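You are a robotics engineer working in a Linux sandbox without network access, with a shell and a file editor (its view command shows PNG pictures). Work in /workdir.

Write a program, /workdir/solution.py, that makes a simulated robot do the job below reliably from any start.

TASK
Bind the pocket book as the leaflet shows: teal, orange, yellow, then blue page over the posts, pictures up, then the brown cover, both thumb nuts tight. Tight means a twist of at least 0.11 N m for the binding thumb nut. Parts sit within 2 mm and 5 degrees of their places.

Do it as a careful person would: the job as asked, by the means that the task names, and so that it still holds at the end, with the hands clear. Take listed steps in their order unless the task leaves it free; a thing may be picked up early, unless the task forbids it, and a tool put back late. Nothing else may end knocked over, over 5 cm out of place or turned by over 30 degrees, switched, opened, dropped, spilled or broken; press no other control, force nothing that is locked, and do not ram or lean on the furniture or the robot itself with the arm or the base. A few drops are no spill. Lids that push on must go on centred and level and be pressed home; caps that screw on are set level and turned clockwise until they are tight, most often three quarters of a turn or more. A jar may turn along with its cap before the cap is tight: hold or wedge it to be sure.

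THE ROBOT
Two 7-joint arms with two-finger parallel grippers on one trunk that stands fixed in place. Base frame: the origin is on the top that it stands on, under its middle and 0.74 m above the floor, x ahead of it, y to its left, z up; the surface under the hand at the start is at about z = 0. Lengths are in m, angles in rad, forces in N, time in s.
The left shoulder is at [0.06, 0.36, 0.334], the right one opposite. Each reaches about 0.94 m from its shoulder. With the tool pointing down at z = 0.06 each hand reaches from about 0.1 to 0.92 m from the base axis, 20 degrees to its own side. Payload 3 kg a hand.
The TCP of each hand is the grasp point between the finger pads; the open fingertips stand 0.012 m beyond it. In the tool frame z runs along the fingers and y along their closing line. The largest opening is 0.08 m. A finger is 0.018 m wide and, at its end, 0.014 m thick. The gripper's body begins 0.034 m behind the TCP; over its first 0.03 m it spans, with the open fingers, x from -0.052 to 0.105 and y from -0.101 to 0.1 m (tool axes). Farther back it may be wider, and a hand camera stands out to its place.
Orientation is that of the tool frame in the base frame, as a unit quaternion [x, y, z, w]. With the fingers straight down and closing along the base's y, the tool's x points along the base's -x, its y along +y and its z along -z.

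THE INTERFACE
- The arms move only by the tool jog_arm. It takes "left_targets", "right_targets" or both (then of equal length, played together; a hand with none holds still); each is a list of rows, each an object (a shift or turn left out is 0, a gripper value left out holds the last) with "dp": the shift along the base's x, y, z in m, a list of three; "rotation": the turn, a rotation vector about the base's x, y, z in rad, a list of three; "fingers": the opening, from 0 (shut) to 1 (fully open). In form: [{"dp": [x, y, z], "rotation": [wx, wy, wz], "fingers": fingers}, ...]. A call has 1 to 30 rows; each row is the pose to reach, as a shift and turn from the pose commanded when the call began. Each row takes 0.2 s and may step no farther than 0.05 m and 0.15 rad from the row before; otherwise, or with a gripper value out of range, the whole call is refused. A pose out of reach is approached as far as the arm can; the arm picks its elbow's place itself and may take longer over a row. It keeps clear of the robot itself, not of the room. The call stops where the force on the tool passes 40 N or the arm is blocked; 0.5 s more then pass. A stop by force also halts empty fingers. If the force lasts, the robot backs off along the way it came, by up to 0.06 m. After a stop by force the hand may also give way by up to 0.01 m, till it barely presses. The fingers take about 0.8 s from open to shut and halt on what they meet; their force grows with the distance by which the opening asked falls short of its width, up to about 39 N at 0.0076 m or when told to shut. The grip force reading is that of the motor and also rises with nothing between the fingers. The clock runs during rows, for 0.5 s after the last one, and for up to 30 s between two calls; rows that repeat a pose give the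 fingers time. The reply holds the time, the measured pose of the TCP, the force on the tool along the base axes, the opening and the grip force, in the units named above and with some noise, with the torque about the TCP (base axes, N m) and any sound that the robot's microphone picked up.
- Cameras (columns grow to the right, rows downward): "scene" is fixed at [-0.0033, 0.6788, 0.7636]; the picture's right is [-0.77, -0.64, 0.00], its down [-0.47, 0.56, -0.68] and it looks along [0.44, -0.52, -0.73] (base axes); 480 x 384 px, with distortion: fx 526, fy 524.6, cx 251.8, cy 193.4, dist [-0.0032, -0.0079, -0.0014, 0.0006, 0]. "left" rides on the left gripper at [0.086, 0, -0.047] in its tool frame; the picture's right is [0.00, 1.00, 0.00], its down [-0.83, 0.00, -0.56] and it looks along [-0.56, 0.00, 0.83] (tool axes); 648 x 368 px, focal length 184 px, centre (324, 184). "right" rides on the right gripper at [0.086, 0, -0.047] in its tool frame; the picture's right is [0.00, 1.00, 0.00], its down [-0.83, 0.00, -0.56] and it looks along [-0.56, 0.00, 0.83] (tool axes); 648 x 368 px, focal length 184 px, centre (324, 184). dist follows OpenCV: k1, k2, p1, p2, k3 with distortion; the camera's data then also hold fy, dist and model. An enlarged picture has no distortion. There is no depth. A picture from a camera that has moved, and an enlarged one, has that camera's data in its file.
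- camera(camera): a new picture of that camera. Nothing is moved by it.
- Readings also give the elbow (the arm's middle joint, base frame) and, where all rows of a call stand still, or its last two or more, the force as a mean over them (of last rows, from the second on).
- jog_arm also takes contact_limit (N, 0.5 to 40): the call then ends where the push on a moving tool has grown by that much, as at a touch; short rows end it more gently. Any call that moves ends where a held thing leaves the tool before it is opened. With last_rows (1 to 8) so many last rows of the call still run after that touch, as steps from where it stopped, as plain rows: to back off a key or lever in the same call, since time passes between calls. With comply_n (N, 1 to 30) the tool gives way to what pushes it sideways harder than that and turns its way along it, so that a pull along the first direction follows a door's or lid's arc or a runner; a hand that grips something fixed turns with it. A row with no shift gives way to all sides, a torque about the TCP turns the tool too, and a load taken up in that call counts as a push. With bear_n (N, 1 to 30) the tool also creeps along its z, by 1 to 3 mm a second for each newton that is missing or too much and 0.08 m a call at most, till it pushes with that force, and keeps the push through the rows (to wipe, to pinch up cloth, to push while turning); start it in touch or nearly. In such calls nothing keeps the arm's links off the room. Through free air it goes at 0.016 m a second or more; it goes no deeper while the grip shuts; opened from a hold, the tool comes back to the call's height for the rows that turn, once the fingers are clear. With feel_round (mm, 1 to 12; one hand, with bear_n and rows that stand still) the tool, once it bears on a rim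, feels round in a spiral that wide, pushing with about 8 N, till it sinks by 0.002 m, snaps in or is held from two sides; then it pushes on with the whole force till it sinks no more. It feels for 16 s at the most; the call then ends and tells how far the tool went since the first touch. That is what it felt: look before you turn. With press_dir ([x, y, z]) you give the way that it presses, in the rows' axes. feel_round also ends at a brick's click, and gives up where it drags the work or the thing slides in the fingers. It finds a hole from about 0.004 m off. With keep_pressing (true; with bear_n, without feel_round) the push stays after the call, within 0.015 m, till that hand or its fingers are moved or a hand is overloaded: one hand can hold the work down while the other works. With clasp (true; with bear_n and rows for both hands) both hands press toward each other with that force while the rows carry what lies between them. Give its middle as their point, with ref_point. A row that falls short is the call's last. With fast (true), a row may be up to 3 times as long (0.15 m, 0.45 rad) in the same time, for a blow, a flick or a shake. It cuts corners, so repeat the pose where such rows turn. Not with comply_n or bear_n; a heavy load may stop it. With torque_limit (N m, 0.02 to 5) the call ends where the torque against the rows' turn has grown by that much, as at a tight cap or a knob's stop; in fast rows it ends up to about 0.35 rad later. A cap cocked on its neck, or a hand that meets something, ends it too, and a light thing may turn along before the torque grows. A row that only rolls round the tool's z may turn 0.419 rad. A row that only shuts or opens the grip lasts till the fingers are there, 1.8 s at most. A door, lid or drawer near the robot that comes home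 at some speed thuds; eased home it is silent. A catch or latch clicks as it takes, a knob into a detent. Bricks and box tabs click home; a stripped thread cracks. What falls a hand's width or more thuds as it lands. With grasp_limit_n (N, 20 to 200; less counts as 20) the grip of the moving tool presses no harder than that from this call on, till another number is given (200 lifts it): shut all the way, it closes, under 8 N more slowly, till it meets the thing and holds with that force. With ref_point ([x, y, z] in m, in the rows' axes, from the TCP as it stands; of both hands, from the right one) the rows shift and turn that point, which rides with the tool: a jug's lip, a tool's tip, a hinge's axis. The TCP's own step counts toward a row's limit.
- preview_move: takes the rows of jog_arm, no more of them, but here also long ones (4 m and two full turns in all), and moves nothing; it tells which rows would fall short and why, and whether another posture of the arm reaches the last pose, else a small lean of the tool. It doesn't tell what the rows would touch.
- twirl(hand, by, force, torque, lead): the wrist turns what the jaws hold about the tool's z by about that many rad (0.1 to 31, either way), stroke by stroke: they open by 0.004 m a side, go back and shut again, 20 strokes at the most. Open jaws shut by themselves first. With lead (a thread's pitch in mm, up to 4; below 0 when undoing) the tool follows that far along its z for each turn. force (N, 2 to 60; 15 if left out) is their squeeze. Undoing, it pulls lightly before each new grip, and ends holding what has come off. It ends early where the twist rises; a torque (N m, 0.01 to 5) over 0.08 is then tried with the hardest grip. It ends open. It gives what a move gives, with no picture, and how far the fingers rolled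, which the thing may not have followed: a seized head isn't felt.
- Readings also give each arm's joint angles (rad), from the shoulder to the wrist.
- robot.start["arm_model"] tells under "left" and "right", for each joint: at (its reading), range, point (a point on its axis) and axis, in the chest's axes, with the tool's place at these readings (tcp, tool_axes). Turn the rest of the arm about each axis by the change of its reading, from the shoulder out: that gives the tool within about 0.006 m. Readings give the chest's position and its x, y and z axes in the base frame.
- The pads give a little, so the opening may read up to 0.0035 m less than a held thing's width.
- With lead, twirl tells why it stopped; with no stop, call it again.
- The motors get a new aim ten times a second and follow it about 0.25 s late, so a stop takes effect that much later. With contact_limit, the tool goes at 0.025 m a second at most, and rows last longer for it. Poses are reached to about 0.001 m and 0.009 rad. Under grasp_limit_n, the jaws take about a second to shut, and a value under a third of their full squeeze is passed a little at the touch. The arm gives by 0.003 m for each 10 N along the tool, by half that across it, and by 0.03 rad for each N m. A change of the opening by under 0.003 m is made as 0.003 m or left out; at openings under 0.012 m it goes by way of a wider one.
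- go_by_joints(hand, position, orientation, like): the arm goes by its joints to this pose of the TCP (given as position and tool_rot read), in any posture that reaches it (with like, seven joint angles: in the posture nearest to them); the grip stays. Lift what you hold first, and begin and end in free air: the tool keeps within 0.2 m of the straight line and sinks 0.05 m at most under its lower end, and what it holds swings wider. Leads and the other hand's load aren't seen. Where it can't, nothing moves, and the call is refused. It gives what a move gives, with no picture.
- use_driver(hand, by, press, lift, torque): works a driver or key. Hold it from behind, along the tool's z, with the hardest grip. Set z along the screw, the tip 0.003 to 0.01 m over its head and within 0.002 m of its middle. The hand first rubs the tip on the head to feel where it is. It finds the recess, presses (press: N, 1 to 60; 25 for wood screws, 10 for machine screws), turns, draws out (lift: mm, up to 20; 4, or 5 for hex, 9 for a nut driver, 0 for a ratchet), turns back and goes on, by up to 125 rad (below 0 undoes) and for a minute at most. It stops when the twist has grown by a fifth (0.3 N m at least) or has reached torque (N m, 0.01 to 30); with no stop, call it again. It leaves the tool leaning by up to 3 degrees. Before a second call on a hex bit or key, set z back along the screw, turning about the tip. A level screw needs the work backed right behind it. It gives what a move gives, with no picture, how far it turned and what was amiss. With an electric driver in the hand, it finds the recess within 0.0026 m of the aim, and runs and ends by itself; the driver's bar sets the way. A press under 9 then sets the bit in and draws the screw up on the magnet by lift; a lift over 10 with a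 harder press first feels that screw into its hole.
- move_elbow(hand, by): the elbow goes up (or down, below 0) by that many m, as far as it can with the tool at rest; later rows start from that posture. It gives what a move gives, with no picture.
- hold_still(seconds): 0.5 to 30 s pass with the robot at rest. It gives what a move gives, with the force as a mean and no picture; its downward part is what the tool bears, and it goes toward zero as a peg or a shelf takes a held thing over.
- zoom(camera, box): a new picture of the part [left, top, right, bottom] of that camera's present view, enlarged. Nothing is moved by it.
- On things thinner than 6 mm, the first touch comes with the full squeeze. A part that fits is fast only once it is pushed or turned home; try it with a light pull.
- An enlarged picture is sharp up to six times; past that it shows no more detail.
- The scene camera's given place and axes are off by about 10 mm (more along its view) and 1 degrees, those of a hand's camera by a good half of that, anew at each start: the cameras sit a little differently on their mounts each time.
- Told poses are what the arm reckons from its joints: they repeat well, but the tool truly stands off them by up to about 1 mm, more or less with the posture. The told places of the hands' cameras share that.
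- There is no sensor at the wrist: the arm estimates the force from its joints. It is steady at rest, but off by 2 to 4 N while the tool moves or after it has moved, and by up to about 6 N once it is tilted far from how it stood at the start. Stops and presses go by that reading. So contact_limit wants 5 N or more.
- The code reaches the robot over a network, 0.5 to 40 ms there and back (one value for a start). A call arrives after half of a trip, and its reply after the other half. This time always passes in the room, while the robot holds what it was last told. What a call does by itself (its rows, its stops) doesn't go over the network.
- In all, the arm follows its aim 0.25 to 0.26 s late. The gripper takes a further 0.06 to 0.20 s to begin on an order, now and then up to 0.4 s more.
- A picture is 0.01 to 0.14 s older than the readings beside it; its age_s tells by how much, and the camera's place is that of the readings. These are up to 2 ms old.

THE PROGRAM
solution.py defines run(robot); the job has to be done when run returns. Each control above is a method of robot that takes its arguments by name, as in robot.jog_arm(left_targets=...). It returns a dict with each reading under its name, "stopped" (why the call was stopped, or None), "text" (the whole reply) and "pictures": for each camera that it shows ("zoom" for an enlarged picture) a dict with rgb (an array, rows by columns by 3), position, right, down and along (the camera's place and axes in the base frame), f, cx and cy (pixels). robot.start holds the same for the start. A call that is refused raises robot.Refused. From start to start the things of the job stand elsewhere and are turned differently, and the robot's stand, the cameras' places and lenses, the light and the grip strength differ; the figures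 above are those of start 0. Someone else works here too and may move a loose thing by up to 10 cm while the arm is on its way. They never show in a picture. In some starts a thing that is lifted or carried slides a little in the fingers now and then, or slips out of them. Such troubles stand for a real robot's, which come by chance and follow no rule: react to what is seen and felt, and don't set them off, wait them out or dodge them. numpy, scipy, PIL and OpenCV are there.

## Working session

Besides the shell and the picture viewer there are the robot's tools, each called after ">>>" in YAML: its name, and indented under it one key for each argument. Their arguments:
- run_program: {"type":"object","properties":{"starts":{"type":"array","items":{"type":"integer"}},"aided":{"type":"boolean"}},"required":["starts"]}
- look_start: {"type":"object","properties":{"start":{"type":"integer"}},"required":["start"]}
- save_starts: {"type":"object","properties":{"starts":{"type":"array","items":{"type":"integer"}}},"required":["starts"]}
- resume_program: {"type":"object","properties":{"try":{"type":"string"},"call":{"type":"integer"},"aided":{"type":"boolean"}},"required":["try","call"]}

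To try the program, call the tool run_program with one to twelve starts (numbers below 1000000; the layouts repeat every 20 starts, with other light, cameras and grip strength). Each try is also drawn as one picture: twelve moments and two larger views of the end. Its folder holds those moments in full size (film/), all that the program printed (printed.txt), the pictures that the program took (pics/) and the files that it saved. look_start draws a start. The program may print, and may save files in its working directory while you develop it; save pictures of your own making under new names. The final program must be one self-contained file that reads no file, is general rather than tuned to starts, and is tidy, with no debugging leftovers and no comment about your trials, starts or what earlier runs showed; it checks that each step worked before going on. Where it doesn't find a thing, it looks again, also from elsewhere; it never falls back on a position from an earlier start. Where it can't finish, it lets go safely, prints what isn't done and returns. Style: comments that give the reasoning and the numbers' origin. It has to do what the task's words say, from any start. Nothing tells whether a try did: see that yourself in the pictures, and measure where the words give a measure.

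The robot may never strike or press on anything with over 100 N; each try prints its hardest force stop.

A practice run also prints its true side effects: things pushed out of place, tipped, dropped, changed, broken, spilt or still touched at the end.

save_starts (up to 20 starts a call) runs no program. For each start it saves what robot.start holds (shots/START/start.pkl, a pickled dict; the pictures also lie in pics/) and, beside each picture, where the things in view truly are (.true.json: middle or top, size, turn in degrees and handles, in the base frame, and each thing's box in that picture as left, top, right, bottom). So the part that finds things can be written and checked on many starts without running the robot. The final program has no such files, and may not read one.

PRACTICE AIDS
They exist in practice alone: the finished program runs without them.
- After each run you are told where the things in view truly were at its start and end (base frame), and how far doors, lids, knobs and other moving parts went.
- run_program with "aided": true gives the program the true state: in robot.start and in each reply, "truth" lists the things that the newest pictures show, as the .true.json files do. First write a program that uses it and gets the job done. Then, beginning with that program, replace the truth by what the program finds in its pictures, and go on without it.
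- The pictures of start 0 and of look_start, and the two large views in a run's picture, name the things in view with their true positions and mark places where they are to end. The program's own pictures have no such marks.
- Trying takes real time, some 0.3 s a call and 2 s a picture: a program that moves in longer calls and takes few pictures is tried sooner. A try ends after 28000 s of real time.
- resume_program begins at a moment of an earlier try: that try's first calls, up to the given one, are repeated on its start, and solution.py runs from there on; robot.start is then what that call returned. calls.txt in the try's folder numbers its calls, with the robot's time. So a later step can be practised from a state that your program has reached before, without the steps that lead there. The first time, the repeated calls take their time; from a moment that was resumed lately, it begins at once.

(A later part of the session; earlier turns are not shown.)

```bash
cd /workdir; cat src/a_parts.py src/d_hand.py
```

```text
from collections import namedtuple
from itertools import product

import cv2
import numpy as np
from scipy import ndimage
from scipy.spatial.transform import Rotation

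MM = 0.001
UP = np.array([0.0, 0.0, 1.0])


# ---------------------------------------------------------------- poses

def pose(shift=(0, 0, 0), turn=(0, 0, 0)):
    """A 4 x 4 pose from a shift and a rotation vector."""
    result = np.eye(4)
    result[:3, :3] = Rotation.from_rotvec(turn).as_matrix()
    result[:3, 3] = shift
    return result


def inverse(frame):
    return np.linalg.inv(frame)


def carry(frame, points):
    """Points given in a frame, in the axes that the frame itself is given in."""
    return np.asarray(points, float) @ frame[:3, :3].T + frame[:3, 3]


def turn_of(frame):
    return Rotation.from_matrix(frame[:3, :3]).as_rotvec()


def yaw_of(frame):
    return np.arctan2(frame[1, 0] - frame[0, 1], frame[0, 0] + frame[1, 1])


def lean_of(frame):
    """The angle between a frame's z and the vertical."""
    return np.arccos(np.clip(frame[2, 2], -1, 1))


def wrap(angle):
    return (angle + np.pi) % (2 * np.pi) - np.pi


def unit(vectors):
    vectors = np.asarray(vectors, float)
    return vectors / np.maximum(np.linalg.norm(vectors, axis=-1, keepdims=True), 1e-12)


def raised(frame, height):
    return pose(height * UP) @ frame


def level(point, yaw=0.0):
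    return pose(point, (0, 0, yaw))


def tool(point, yaw=0.0, tilt=0.0):
    """A tool pose: fingers down and closing along y, then the wrist leaned
    toward +x by tilt, then the whole turned about the vertical by yaw."""
    return level(point, yaw) @ pose(turn=(0, tilt, 0)) @ pose(turn=(0, np.pi, 0))


# ---------------------------------------------------------------- shapes

class Block:
    """An upright prism with rounded corners, given in mm. With the largest
    corner radius it is a cylinder."""

    def __init__(self, middle, size, heights, radius=0.0, drawn=True):
        self.middle = np.array([*middle, sum(heights) / 2]) * MM
        self.half = np.array([*size, heights[1] - heights[0]]) * MM / 2
        self.radius = radius * MM
        self.round = 2 * radius >= max(size)
        self.drawn = drawn

    def gap(self, points):
        """The distance of points from the block, below 0 inside it."""
        out = np.abs(points - self.middle) - self.half
        corner = out[..., :2] + self.radius
        side = (np.linalg.norm(np.maximum(corner, 0), axis=-1)
                + np.minimum(corner.max(-1), 0) - self.radius)
        both = np.stack([side, out[..., 2]], -1)
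        return np.linalg.norm(np.maximum(both, 0), axis=-1) + np.minimum(both.max(-1), 0)

    def hides(self, points, eye):
        """Which points lie behind the block as seen from the eye."""
        skin = 0.1 * MM   # so that a block doesn't hide its own outline
        way = eye - points
        way[np.abs(way) < 1e-9] = 1e-9
        ends = np.stack([(self.middle + s * (self.half - skin) - points) / way for s in (-1, 1)])
        enter, leave = np.maximum(ends.min(0).max(1), 0), np.minimum(ends.max(0).min(1), 1)
        hidden = enter < leave
        if self.radius and hidden.any():
            along = np.linspace(enter[hidden], leave[hidden], 7)[..., None]
            hidden[hidden] = (self.gap(points[hidden] + along * way[hidden]) < -skin / 2).any(0)
        return hidden

    def rim(self):
        """Points round the block's side, from its middle, and their outward normals."""
        points, normals = [], []
        core = self.half[:2] - self.radius
        step = max(2 * MM, self.half.max() / 50)
        arc = (np.arange(10 if self.radius > 8 * MM else 4) + 0.5)
        for quarter, signs in enumerate([(1, 1), (-1, 1), (-1, -1), (1, -1)]):
            if self.radius > MM:
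                angles = (quarter + arc / len(arc)) * np.pi / 2
                normals += list(np.stack([np.cos(angles), np.sin(angles)], 1))
                points += list(core * signs + self.radius * np.array(normals[-len(arc):]))
            axis, sign = quarter % 2, signs[0]
            count = int(2 * core[1 - axis] / step)
            for share in (np.arange(count) + 0.5) / max(count, 1):
                normals.append(np.eye(2)[axis] * sign)
                points.append(self.half[:2] * normals[-1]
                              + np.eye(2)[1 - axis] * core[1 - axis] * (2 * share - 1))
        return np.pad(points, ((0, 0), (0, 1))), np.pad(normals, ((0, 0), (0, 1)))


def cylinder(middle, diameter, heights, drawn=True):
    return Block(middle, (diameter, diameter), heights, diameter / 2, drawn)


class Thing:
    """A rigid thing made of blocks, and where it is believed to be. Marks are
    flat outlines on its faces, such as the rims of holes."""

    def __init__(self, name, blocks, marks=()):
        self.name, self.blocks, self.pose = name, blocks, None
        points, tangents, drawn = [], [], []
        for block in [*blocks, *marks]:
            rim, normals = block.rim()
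            if block in blocks:
                # Where one block adjoins another (a page and its tab) there is no edge.
                beyond = block.middle + rim + 0.3 * MM * normals
                free = np.all([b.gap(beyond) > 0 for b in blocks], 0)
                rim, normals = rim[free], normals[free]
            for height in {block.half[2], -block.half[2]}:
                points.append(block.middle + rim + height * UP)
                tangents.append(np.cross(UP, normals))
                drawn += [block.drawn] * len(rim)
        self.hull = np.concatenate(points)
        self.rims, self.tangents = self.hull[drawn], np.concatenate(tangents)[drawn]

    @property
    def place(self):
        return self.pose[:3, 3]

    @property
    def points(self):
        return carry(self.pose, self.hull)

    def at(self, frame):
        """A copy of the thing at another pose."""
        twin = Thing.__new__(Thing)
        twin.__dict__.update(self.__dict__, pose=frame.copy())
        return twin

    def gap(self, points):
        local = carry(inverse(self.pose), points)
        return np.min([block.gap(local) for block in self.blocks], 0)

    def distance(self, other):
        """How near two things come to each other; below 0 where they overlap."""
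        mine, theirs = self.points, other.points
        apart = max((mine.min(0) - theirs.max(0)).max(), (theirs.min(0) - mine.max(0)).max())
        return apart if apart > 0.04 else min(self.gap(theirs).min(), other.gap(mine).min())

    def hides(self, points, eye):
        back = inverse(self.pose)
        points, eye = carry(back, points), carry(back, eye)
        return np.any([block.hides(points, eye) for block in self.blocks], 0)

    def edges(self, eye):
        """Points on the thing's edges and their directions: the rims of its
        blocks, and the two lines along which a cylinder's side turns out of sight."""
        points, tangents = [self.rims], [self.tangents]
        eye = carry(inverse(self.pose), eye)
        for block in self.blocks:
            away = (eye - block.middle)[:2]
            if block.round and block.drawn and np.linalg.norm(away) > 1.2 * block.radius:
                spread = np.arccos(block.radius / np.linalg.norm(away))
                heights = np.arange(MM / 2 - block.half[2], block.half[2], MM)[:, None]
                for angle in np.arctan2(away[1], away[0]) + np.array([-spread, spread]):
                    foot = block.radius * np.array([np.cos(angle), np.sin(angle), 0])
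                    points.append(block.middle + foot + heights * UP)
                    tangents.append(np.tile(UP, (len(heights), 1)))
        return (carry(self.pose, np.concatenate(points)),
                np.concatenate(tangents) @ self.pose[:3, :3].T)


# ---------------------------------------------------------------- the kit
# Sizes in mm, measured in enlarged pictures of the parts. A flat part's origin
# is the middle of its underside, x runs along it and +y toward its holes.

SHEET = (120, 52)
POSTS = [(-38, 16), (38, 16)]
TABS = {"teal": -42, "orange": -14, "yellow": 14, "blue": 42}
ORDER = ["teal", "orange", "yellow", "blue", "brown"]
THICKNESS = {"back": 4, "teal": 3, "orange": 3, "yellow": 3, "blue": 3, "brown": 4}
POST_TOP = 27.5
NUT_WIDTH, NUT_HEIGHT = 22, 14
BOARD_TOP, MAT_TOP, RAIL_TOP = 9, 19, 17
BOARD, MAT, LEAFLET_WIDTH = (200, 620), (150, 84), 420


def sheet_shape(name, floor=0):
    """The blocks and marks of a page or cover whose underside is at a height."""
    heights = (floor, floor + THICKNESS[name])
    blocks = [Block((0, 0), SHEET, heights, 4)]
    marks = [cylinder(post, 5.8, (z, z)) for post in POSTS for z in heights if name != "back"]
    if name in TABS:
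        blocks.append(Block((TABS[name], -26), (24, 16), heights, 3))
    if name == "brown":
        # Both sides of the gold line that frames its picture.
        marks += [Block((0, -7.6), (108 + line, 29.3 + line), heights[1:] * 2, 2.5) for line in (-0.9, 0.9)]
    return blocks, marks


def make_sheet(name):
    return Thing(name, *sheet_shape(name))


def post_blocks(floor):
    """The posts above a height; each ends in a chamfer."""
    return [cylinder(post, *size) for post in POSTS
            for size in [(4.8, (floor, POST_TOP - 1.5)), (3.5, (POST_TOP - 1.5, POST_TOP))]]


def make_book(count):
    """The back cover with its posts and so many layers on it."""
    blocks, floor = [], 0
    for name in ["back", *ORDER[:count]]:
        layer, marks = sheet_shape(name, floor)
        blocks, floor = layer + blocks, floor + THICKNESS[name]
    return Thing("book", blocks + post_blocks(floor), marks)


def stack_height(count):
    return sum(THICKNESS[name] for name in ["back", *ORDER[:count]])


def make_nut():
    """The origin is the middle of the collar's underside."""
    return Thing("nut", [cylinder((0, 0), NUT_WIDTH, (4, NUT_HEIGHT)), cylinder((0, 0), 12, (0, 4))],
                 [cylinder((0, 0), 6, (NUT_HEIGHT, NUT_HEIGHT)), cylinder((0, 0), 8, (0, 0))])


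def make_board():
    """The board with its mat, the rails that the pages wait on and two pegs."""
    rails = [Block((x, y), (5, 30), (BOARD_TOP, RAIL_TOP), drawn=False)
             for x in (-22, 22) for y in (-186, -102, 102, 186, 270)]
    pegs = [cylinder((x, -265), 4, (BOARD_TOP, 14), drawn=False) for x in (-35, 35)]
    return Thing("board", [Block((0, 0), MAT, (BOARD_TOP, MAT_TOP - 1)),
                           Block((0, 0), BOARD, (0, BOARD_TOP), drawn=False)] + rails + pegs)


def make_leaflet(width):
    """The origin is the middle of its foot; x runs up its face, which leans back by 30 degrees."""
    return Thing("leaflet", [Block((155, 0), (310, width), (-100, 0))])


def make_fingers(opening):
    """The two fingers in the tool frame, at an opening in m."""
    half = opening / MM / 2
    return Thing("fingers", [Block((0, side * (half + thick / 2)), (wide, thick), reach)
                             for side in (-1, 1)
                             for wide, thick, reach in [(18, 14, (-4, 12)), (22, 25, (-34, -4))]])


def make_palm():
    """The rest of the hand in the tool frame: body, the box on its back, camera and wrist."""
    return Thing("palm", [Block((0, 0), (60, 204), (-100, -34), 15),
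                          Block((-26, 0), (52, 34), (-95, -40)),
                          Block((91, 0), (28, 28), (-68, -38)),
                          Block((55, 0), (60, 20), (-95, -60)),
                          cylinder((0, 0), 150, (-280, -100))])


# ---------------------------------------------------------------- the hands

class Setback(Exception):
    """A step didn't work; the hand withdraws, looks again and tries anew."""


class Cramped(Setback):
    """The fingers find no room at a thing."""


class Hand:
    """One arm with its gripper and camera."""

    FULL_OPENING = 0.08

    def __init__(self, robot, side):
        self.robot, self.side = robot, side
        self.sense = 1 if side == "right" else -1   # the left arm's joints are mirrored
        self.load, self.grip = None, None   # the thing in the grip, and its pose in the tool frame
        self.source = None                  # where that thing was taken from
        self.read(robot.start)
        self.aim, self.landings = self.pose.copy(), 0
        self.lens = View(robot.start["pictures"][side], self)
        self.mount = inverse(self.pose) @ self.lens.told
        self.correction = np.eye(4)
        self.wood = None
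        self.surveys = 0
        self.palm = make_palm().at(np.eye(4))
        self.model = {key: np.array(value, float) for key, value in robot.start["arm_model"][side].items()}
        self.chest = np.array(robot.start["chest position"])
        self.shoulder = self.chest + self.model["point"][0]

    def read(self, reply):
        side = self.side
        self.pose = pose(reply[f"{side}_position"], Rotation.from_quat(reply[f"{side}_tool_rot"]).as_rotvec())
        self.opening = reply[f"{side}_gripper_width"]
        self.fingers = make_fingers(self.opening).at(np.eye(4))
        self.force = np.array(reply.get(f"{side}_mean force", reply[f"{side}_contact_force"]))
        self.stopped = reply.get("stopped")
        if self.load:
            self.load.pose = self.pose @ self.grip

    def bearing(self, point):
        """The direction from the shoulder to a point."""
        return np.arctan2(*(point - self.shoulder)[1::-1])

    def heading(self, frame):
        """A tool pose's yaw, counted so that the wrist needn't pass its stop
        between any two. The middle of its range lies 0.8 rad off the bearing."""
        middle = self.bearing(frame[:3, 3]) + 0.8 * self.sense
        return middle + wrap(yaw_of(frame @ tool((0, 0, 0))) - middle)

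    def reaches(self, goal):
        """Whether the arm gets to a pose with its elbow up and its joints well
        inside their ranges. In other postures the elbow swings out into the room."""
        model, bearing = self.model, self.bearing(goal[:3, 3])
        angles = np.array([self.sense * bearing, 0.3, 0, 2.4, 0, 0.8, self.sense * (bearing - self.heading(goal))])
        for _ in range(25):
            frame, points, axes = pose(self.chest), [], []
            for point, axis, angle in zip(model["point"], unit(model["axis"]), angles - model["at"]):
                points.append(carry(frame, point))
                axes.append(frame[:3, :3] @ axis)
                joint = pose(point, angle * axis)
                joint[:3, 3] -= joint[:3, :3] @ point
                frame = frame @ joint
            tip = carry(frame, model["tcp"])
            turn = turn_of(goal[:3, :3] @ model["tool_axes"] @ frame[:3, :3].T)
            error = np.array([*(goal[:3, 3] - tip), *(0.3 * turn), -0.3 * angles[2]])
            if np.abs(error).max() < MM:
                margins = np.minimum(angles - model["range"][:, 0], model["range"][:, 1] - angles)
                return (margins > (0.2, 0.2, 0.2, 0.06, 2.0, 0.55, 0.4)).all()
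            slopes = np.vstack([np.cross(axes, tip - np.array(points)).T, 0.3 * np.transpose(axes), 0.3 * np.eye(7)[2]])
            step = slopes.T @ np.linalg.solve(slopes @ slopes.T + 1e-4 * np.eye(7), error)
            angles += step / max(1, 2 * np.abs(step).max())
        return False

    def way(self, start, goal, step):
        """The rows from one pose to another."""
        shift, yaw = goal[:3, 3] - start[:3, 3], self.heading(goal) - self.heading(start)
        count = int(np.ceil(abs(yaw) / 0.41))
        upright = np.linalg.norm(start[:3, 2] + UP) + np.linalg.norm(goal[:3, 2] + UP) < 0.03
        if upright and abs(yaw) > 0.15 and np.linalg.norm(shift) < count * MM:
            # A roll about the tool's own z may go at 0.419 rad a row, other turns at 0.15.
            turns = [start @ level((0, 0, 0), -yaw * k / count) for k in range(1, count + 1)]
        else:
            rest = turn_of(inverse(start) @ level((0, 0, 0), -yaw) @ goal)
            angle = np.linalg.norm(rest + yaw * start[2, :3])
            angle = max(angle, np.linalg.norm(rest + yaw * goal[2, :3]))
            count = int(np.ceil(max(np.linalg.norm(shift) / step, angle / 0.135, 1)))
            turns = [level((0, 0, 0), yaw * k / count) @ start @ pose(turn=rest * k / count)
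                     for k in range(1, count + 1)]
        for k, row in enumerate(turns, 1):
            row[:3, 3] = start[:3, 3] + shift * k / count
        return turns

    def move(self, *goals, step=0.04, opening=None, pressing=False, **limits):
        """Go through poses in straight lines. False if the robot stopped short.

        Rows count from the pose last commanded, which the robot doesn't tell and
        changes at a stop. So that pose is learned again from where the next moves
        land, unless they are pressing and so land short on purpose."""
        rows = [self.aim]
        for goal in goals:
            rows += self.way(rows[-1], goal, step)
            rows.append(rows[-1])   # the arm lags, and would cut the corner
        for first in range(1, len(rows), 30):
            targets = [{"dp": (row[:3, 3] - self.aim[:3, 3]).tolist(),
                        "rotation": turn_of(row @ inverse(self.aim)).tolist()} for row in rows[first:first + 30]]
            if opening is not None:
                targets[0]["fingers"] = opening / self.FULL_OPENING
            self.read(self.robot.jog_arm(**{f"{self.side}_targets": targets}, **limits))
            dev_move(self, rows[first:first + 30][-1])  #DEV
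            if self.stopped:
                self.aim, self.landings = self.pose.copy(), 0
                return False
            self.aim = rows[first:first + 30][-1]
        miss = inverse(self.aim) @ self.pose
        if not pressing and np.linalg.norm(miss[:3, 3]) < 10 * MM:
            self.landings = min(self.landings + 1, 6)
            self.aim = self.aim @ pose(miss[:3, 3] / self.landings, turn_of(miss) / self.landings)
        return True

    def go(self, *goals, **options):
        """A move through free air, which has to arrive."""
        if not self.move(*goals, **options):
            raise Setback(f"the {self.side} hand was stopped: {self.stopped}")
        if np.linalg.norm((self.pose - goals[-1])[:3, 3]) > 10 * MM:
            raise Setback(f"the {self.side} hand fell short of its goal")

    def feel(self, goal, step=5 * MM, **options):
        """A slow move that ends at a touch; True if there was none. The force
        reading is off by up to 4 N in motion, so a touch is 7 N."""
        return self.move(goal, step=step, contact_limit=7, **options)

    def set_fingers(self, opening, squeeze=200):
        row = {"fingers": opening / self.FULL_OPENING}
        self.read(self.robot.jog_arm(**{f"{self.side}_targets": [row]}, grasp_limit_n=squeeze))

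    def camera_to(self, point, distance, yaw, tilt):
        """The tool pose that has a point in the middle of the camera's picture."""
        camera = tool((0, 0, 0), yaw, tilt) @ self.mount @ self.correction
        return tool(point - carry(camera, (0, 0, distance)), yaw, tilt)

    def picture(self, box):
        size = self.lens.rgb.shape[1::-1]
        box = [int(np.clip(value, 0, limit)) for value, limit in zip(box, size * 2)]
        reply = self.robot.zoom(camera=self.side, box=box)
        body = Thing("body", self.palm.blocks[:1])
        view = View(reply["pictures"]["zoom"], self, [self.fingers.at(self.pose), body.at(self.pose)])
        dev_view(self, view, reply)  #DEV
        return view

    def look(self, *things, margin=8 * MM):
        """An enlarged picture of where some things are believed to be."""
        self.lens.told = self.pose @ self.mount
        pixels, depth = self.lens.project(np.concatenate([thing.points for thing in things]))
        border = (margin * self.lens.f / depth)[:, None]
        size = np.array(self.lens.rgb.shape[1::-1])
        # Past six times an enlargement shows no more, so no box is smaller than a sixth.
        low = np.clip((pixels - border).min(0), 0, size * 5 / 6)
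        high = np.clip((pixels + border).max(0), size / 6, size)
        middle, half = (low + high) / 2, np.maximum((high - low) / 2, size / 12)
        return self.picture([*(middle - half), *(middle + half)])
```

```bash
cd /workdir; cat src/e_bench.py
```

```text
# ---------------------------------------------------------------- the bench

# A thing counts as seen where this share of its edges is borne out. Right fits
# reach 0.6 to 0.9; outlines laid anywhere else stay under about 0.4.
SEEN = 0.5

# Where the cameras survey the bench from, in turn, and where an idle hand waits:
# all above the leaflet's top, and the waiting places beyond the other hand's work.
STATIONS = {"left": [(0.42, 0.10), (0.37, 0.20), (0.38, 0.02)],
            "right": [(0.38, -0.12), (0.36, 0.02), (0.40, -0.25)]}
STATION_HEIGHT = 0.41
RESTS = {"left": tool((0.36, 0.50, 0.33), 0, 0.6), "right": tool((0.45, -0.30, 0.45))}
# Leaned by this much, a hand's camera looks straight down.
CAMERA_DOWN = 0.6


class Bench:
    """What is known of the things on the bench, and the ways to look at them
    and to move among them."""

    def __init__(self, robot):
        self.left, self.right = Hand(robot, "left"), Hand(robot, "right")
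        self.board, self.leaflet = make_board(), None
        self.bound, self.book = 0, make_book(0)   # how many layers are on the posts, and the whole stack
        self.posts = None                         # the posts' own pose: the layers have play on them
        self.sheets = {name: make_sheet(name) for name in ORDER}   # those still to be bound
        self.nuts, self.on_post = [], {}          # the nuts that lie about, and those on the posts

    def things(self, *but):
        every = [self.board, self.book, *self.sheets.values(), *self.nuts, *self.on_post.values()]
        return [thing for thing in every if thing.pose is not None and thing not in but]

    def ground(self, point, *but):
        """The height of the highest surface under a point."""
        heights = np.arange(0.06, 0, -MM / 2)
        line = np.column_stack([np.tile(point[:2], (len(heights), 1)), heights])
        return max(heights[thing.gap(line) <= 0].max(initial=0) for thing in self.things(*but))

    # ------------------------------------------------------------ moving

    def is_clear(self, hand, goal, opening, but=(), finger_room=MM):
        """Whether a hand at a pose keeps off the table, the things and the other hand."""
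        fingers, palm = make_fingers(opening).at(goal), hand.palm.at(goal)
        return (all(part.points[:, 2].min() > room and all(part.distance(t) > room for t in self.things(*but))
                    for part, room in [(fingers, finger_room), (palm, 3 * MM)])
                and self.is_roomy(hand, goal))

    def is_roomy(self, hand, goal):
        """Whether it keeps well off the large obstacles, whose shapes are only roughly known."""
        other = self.right if hand is self.left else self.left
        large = [other.palm.at(other.pose), other.fingers.at(other.pose), self.leaflet]
        return all(part.at(goal).distance(thing) > 15 * MM
                   for part in (hand.palm, hand.fingers) for thing in large if thing)

    def travel(self, hand, goal, **options):
        """Go to a pose, high enough on the way to pass over the book's posts and nuts."""
        parts = [hand.fingers, hand.palm]
        parts += [hand.load.at(hand.grip)] if hand.load else []
        ceiling = max([thing.points[:, 2].max() for thing in self.things(hand.load)], default=0) + 7 * MM

        def over(frame):
            lowest = min(carry(frame, part.points)[:, 2].min() for part in parts)
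            return raised(frame, max(0, ceiling - lowest))

        start, end = over(hand.aim), over(goal)
        # Where the straight way passes too near the leaflet, the hand does its
        # turning nearer the robot, or higher up.
        detours = [[]] + [[pose(shift + (start + end)[:3, 3] / 2 - frame[:3, 3]) @ frame for frame in (start, end)]
                          for shift in [(-0.05, 0, 0), (-0.1, 0, 0.05), (-0.05, 0, 0.2)]]
        for detour in detours:
            stops = [start, *detour, end]
            rows = [row for a, b in zip(stops, stops[1:]) for row in hand.way(a, b, 0.04)]
            if all(self.is_roomy(hand, row) for row in rows[:-1]):
                break
        else:
            raise Setback(f"there is no clear way for the {hand.side} hand")
        sag = max(over(row)[2, 3] - row[2, 3] for row in rows)
        stops = [raised(stop, sag) for stop in stops]
        hand.go(*[stop for stop in stops if not any(np.allclose(stop, p) for p in (hand.aim, goal))], goal, **options)

    def rest(self, hand):
        self.travel(hand, RESTS[hand.side])

    def viewpoints(self, hand, point, distance, tilts=(0, 0.3, CAMERA_DOWN)):
        """Poses from which a hand's camera can look at a point, the nearest first."""
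        poses = [hand.camera_to(point, distance, yaw, tilt)
                 for yaw in np.radians(np.arange(0, 360, 30)) for tilt in tilts]
        poses.sort(key=lambda goal: len(hand.way(hand.aim, goal, 1)))
        return (goal for goal in poses
                if hand.reaches(goal) and self.is_clear(hand, goal, hand.FULL_OPENING, finger_room=12 * MM))

    def look_round(self, hand, thing, distance, count, margin):
        """Close views of a thing from directions at least 25 degrees apart."""
        views = []
        while len(views) < count:
            goal = next((goal for back in (0, 0.05, 0.1) for goal in self.viewpoints(hand, thing.place, distance + back)
                         if all((goal @ hand.mount)[:3, 2] @ view.told[:3, 2] < 0.9 for view in views)), None)
            if goal is None:
                break
            self.travel(hand, goal, opening=hand.FULL_OPENING)
            views.append(hand.look(thing, margin=margin))
        if not views:
            raise Setback(f"the {hand.side} hand can't get a close look at the {thing.name}")
        return views

    # ------------------------------------------------------------ finding

    def overview(self, hand):
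        """The bench from above: two enlarged halves and the whole picture."""
        x, y = STATIONS[hand.side][hand.surveys % len(STATIONS[hand.side])]
        hand.surveys += 1
        self.travel(hand, hand.camera_to((x, y, 0), STATION_HEIGHT, 0, CAMERA_DOWN), opening=hand.FULL_OPENING)
        size = hand.lens.rgb.shape[1::-1] * 2
        views = [hand.picture(np.multiply(box, size))
                 for box in [(0.02, 0.12, 0.6, 0.7), (0.4, 0.12, 0.98, 0.7), (0, 0, 1, 1)]]
        if hand.wood is None:
            # Most of such a picture is the bare table.
            hand.wood = np.median([np.median(tones(view.rgb)[..., 1:], (0, 1)) for view in views[:2]], 0)
        return views

    def spot(self, thing, chart, views):
        """Find the board, the book or a sheet in an overview, lying about flat."""
        name = ["back", *ORDER][self.bound] if thing is self.book else thing.name
        shape = thing.blocks[0]
        places = chart.search(name, shape, 2)
        dev_note("spot", thing.name, [round(float(p[0]), 2) for p in places])  #DEV
        thing.pose = None
        if places[0][0] < 0.5:
            return False
        nearest = [min(views[:2], key=lambda view: abs(view.project(places[0][1][:3, 3])[0] - view.rgb.shape[1] / 2)[0])]
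        top = shape.middle[2] + shape.half[2]
        rest = {self.board: 0, self.book: MAT_TOP * MM}.get(thing, RAIL_TOP * MM)
        guesses = [guess for score, place in places if score > places[0][0] - 0.1
                   for guess in sheet_guesses(along_sight(place, nearest[0], rest + top), top / MM)]
        best_fit(thing, guesses, FLAT, nearest, 4 * MM, [])
        return True

    def spot_nuts(self, views):
        """Note the loose nuts that an overview shows. Gives all places worth a close
        look, the likeliest first; gears and pages can look much like brass."""
        chart = Chart(views, level((0.35, -0.05, 15 * MM)), (0.7, 1.1), 1.5 * MM)
        self.nuts, found = [], []
        for score, place in chart.search("nut", make_nut().blocks[0], 80):
            point = place[:3, 3]
            sight = [point[None], views[0].frame[:3, 3]]
            if score < 0.4 or any(nut.hides(*sight)[0] for nut in self.on_post.values()):
                continue
            on_sheet = any(thing.hides(*sight)[0] or thing.gap(point) < 12 * MM for thing in self.things(self.board))
            floor = self.ground(along_sight(place, views[0], self.ground(point))[:3, 3])
            nut = make_nut().at(raised(along_sight(place, views[0], floor + 11 * MM), -11 * MM))
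            found.append((score - on_sheet, nut))
        found.sort(key=lambda entry: -entry[0])
        self.nuts = [nut for score, nut in found[:len(POSTS) - len(self.on_post)] if score > 0.6]
        dev_note("nuts", [(round(float(s), 2), np.round(n.place, 3).tolist()) for s, n in found[:4]])  #DEV
        return [nut for _, nut in found[:4]]

    def survey(self):
        """Find the board, the book, the leaflet and all loose things, and
        calibrate the left camera on the way."""
        hand = self.left
        views = self.overview(hand)
        chart = Chart(views, level((0.35, 0.1, 21 * MM)), (0.6, 1.2))
        if not (self.spot(self.board, chart, views) and self.spot(self.book, chart, views)):
            raise Setback("the back cover on its mat isn't to be seen")
        self.leaflet = find_leaflet(Chart(views[2:], level(self.board.place + (0.26, 0, 0)), (0.3, 1.0), 4 * MM))
        # Four views as differently turned as the arm allows.
        poses = sorted(self.viewpoints(hand, self.book.place, 0.17, (0.3, 0.5, 0.7)), key=hand.heading)
        middle = hand.bearing(self.book.place) - 0.3
        wanted = [(-1.1, 0.3), (-0.4, 0.7), (0.4, 0.3), (1.1, 0.7)]
        self.calibrate(hand, [min(poses, key=lambda p: abs(hand.heading(p) - middle - yaw) + abs(np.pi - lean_of(p) - tilt))
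                              for yaw, tilt in wanted if poses], views[:2])
        # The rails lie unevenly, and the back cover is laid out the same way round as they are.
        if self.board.pose[:3, 0] @ self.book.pose[:3, 0] < 0:
            self.board.pose = self.board.pose @ level((0, 0, 0), np.pi)
        chart = Chart(views, level((0.35, 0.1, 21 * MM)), (0.6, 1.2))
        for sheet in self.sheets.values():
            self.spot(sheet, chart, views)
        self.spot_nuts(views)

    def calibrate(self, hand, poses, far_views=()):
        """Learn how a hand's camera really sits: only with the right mount do
        the mat and the book come out at one place from all sides."""
        views = []
        for goal in poses:
            self.travel(hand, goal, opening=hand.FULL_OPENING)
            views.append(hand.look(self.book, margin=30 * MM))
        if not views:
            raise Setback(f"the {hand.side} hand can't get a close look at the book")
        things, slacks = [self.board, self.book], [FLAT, FLAT]
        heights = [thing.place[2] for thing in things] if hand is self.right else [0, MAT_TOP * MM]
        for reach in (12 * MM, 5 * MM, 2 * MM):
            for thing, height in zip(things, heights):
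                thing.pose = level((*thing.place[:2], height), yaw_of(thing.pose))
            fit(things, slacks, views + list(far_views) * (reach < 3 * MM), reach, calibrate=True)
            if reach < 10 * MM:
                # From afar it is hard to tell on which side the posts are.
                best_fit(self.book, [self.book.pose @ level((0, 0, 0), yaw) for yaw in (0, np.pi)],
                         FLAT, views, MM, [])
        scores = [support(self.book, [view]) for view in views]
        dev_note("calibrated", hand.side, p6(hand.correction), np.round(scores, 2), self.book, self.board)  #DEV
        if min(scores) < SEEN:
            hand.correction = np.eye(4)
            raise Setback(f"the {hand.side} camera's views of the book don't agree")
        self.track_posts(views)

    def track(self, thing, views, slack, reach):
        """Refit a thing that should be about where it was. False, and no change, if it isn't."""
        twin, others = thing.at(thing.pose), self.things(thing, self.board)
        fit([twin], [slack], views, reach, others)
        score = support(twin, views, others)
        dev_note("track", round(score, 2), "moved", p6(inverse(thing.pose) @ twin.pose), twin)  #DEV
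        if score >= SEEN:
            thing.pose = twin.pose
        return score >= SEEN

    def track_posts(self, views):
        posts = Thing("posts", post_blocks(stack_height(self.bound))).at(self.book.pose)
        fit([posts], [np.array([0.3 * MM, 0.3 * MM, 0.1 * MM, 1e-3, 1e-3, 0.005])], views, 0.6 * MM,
            self.things(self.book, self.board))
        self.posts = level(posts.place, yaw_of(posts.pose))
        dev_note("posts", p6(inverse(self.book.pose) @ self.posts), p6(self.posts))  #DEV

    def shift_book(self, frame):
        """Note that the book, with the nuts on it, is at a new pose."""
        change = frame @ inverse(self.book.pose)
        self.book.pose, self.posts = frame, change @ self.posts
        for nut in self.on_post.values():
            nut.pose = change @ nut.pose

    def track_book(self, views, reach=2 * MM):
        twin = self.book.at(level(self.book.place, yaw_of(self.book.pose)))
        others = self.things(self.book, self.board)
        fit([twin], [FLAT], views, reach, others)
        score = support(twin, views, others)
        dev_note("book", round(score, 2), "moved", p6(inverse(self.book.pose) @ twin.pose), twin)  #DEV
        if score >= SEEN:
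            self.shift_book(twin.pose)
        return score >= SEEN

    def find_book(self, hand):
        """Measure the book from close by; if it isn't where it was, look for it from above."""
        views = self.look_round(hand, self.book, 0.16, 2, 15 * MM)
        if not self.track_book(views, 5 * MM):
            before, far = self.book.pose, self.overview(hand)
            found = self.spot(self.book, Chart(far, level((0.35, 0.1, 30 * MM)), (0.6, 1.2)), far)
            guess, self.book.pose = self.book.pose, before
            if not found:
                raise Setback("the book isn't to be seen")
            self.shift_book(guess)
            views = self.look_round(hand, self.book, 0.16, 2, 15 * MM)
            twin = self.book.at(guess)
            guesses = [raised(guess, drop * MM) @ level((0, 0, 0), yaw) for drop in (0, -10, -19) for yaw in (0, np.pi)]
            if best_fit(twin, guesses, LOOSE, views, 6 * MM, self.things(self.book, self.board)) < SEEN:
                raise Setback("the book can't be made out")
            self.shift_book(twin.pose)
        self.track_posts(views)

    def find_sheet(self, sheet):
        """Look for a sheet that has dropped or been moved, and check on the others."""
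        hand = self.left
        views = self.overview(hand)
        chart = Chart(views, level((0.35, 0.1, 21 * MM)), (0.6, 1.2))
        if not self.spot(sheet, chart, views):
            raise Setback(f"the {sheet.name} sheet isn't to be seen")
        for other in self.sheets.values():
            if other is not sheet and (other.pose is None or support(other, views[:2], [sheet], MM) < SEEN):
                self.spot(other, chart, views)
        self.spot_nuts(views)
        views = self.look_round(hand, sheet, 0.18, 2, 25 * MM)
        chart = Chart(views[:1], level(sheet.place + THICKNESS[sheet.name] * MM * UP), (0.22, 0.22))
        guesses = [guess for _, place in chart.search(sheet.name, sheet.blocks[0], 2)
                   for guess in sheet_guesses(place, THICKNESS[sheet.name], leaning=True)]
        score = best_fit(sheet, guesses, LOOSE, views, 6 * MM, [])
        dev_note("found", round(score, 2), sheet)  #DEV
        if score < SEEN:
            raise Setback(f"the {sheet.name} sheet can't be made out")
        for other in self.sheets.values():
            if other is not sheet and other.pose is not None:
                self.track(other, views, FLAT, 3 * MM)

    def find_nut(self, hint=None):
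        """A loose nut, measured from close by. A hint says where one was last seen."""
        hand = self.right
        for nut in [hint] if hint else self.spot_nuts(self.overview(hand)):
            views = self.look_round(hand, nut, 0.14, 2, 22 * MM)
            chart = Chart(views[:1], level(nut.place + 9 * MM * UP), (0.08, 0.08), MM)
            middle = chart.search("nut", nut.blocks[0], 1)[0][1][:3, 3]
            twin = nut.at(nut.pose)
            score = best_fit(twin, nut_guesses(middle), np.array([0.008, 0.008, 0.008, 0.4, 0.4, 0.01]),
                             views, 3 * MM, [], enough=0.76)
            dev_note("found", round(score, 2), twin)  #DEV
            if score > 0.6 and all(np.linalg.norm(twin.place - n.place) > 15 * MM for n in self.on_post.values()):
                self.nuts = [twin] + [n for n in self.nuts if n is not nut and np.linalg.norm(n.place - twin.place) > 0.02]
                return twin
        raise Setback("no loose nut is to be seen")
```

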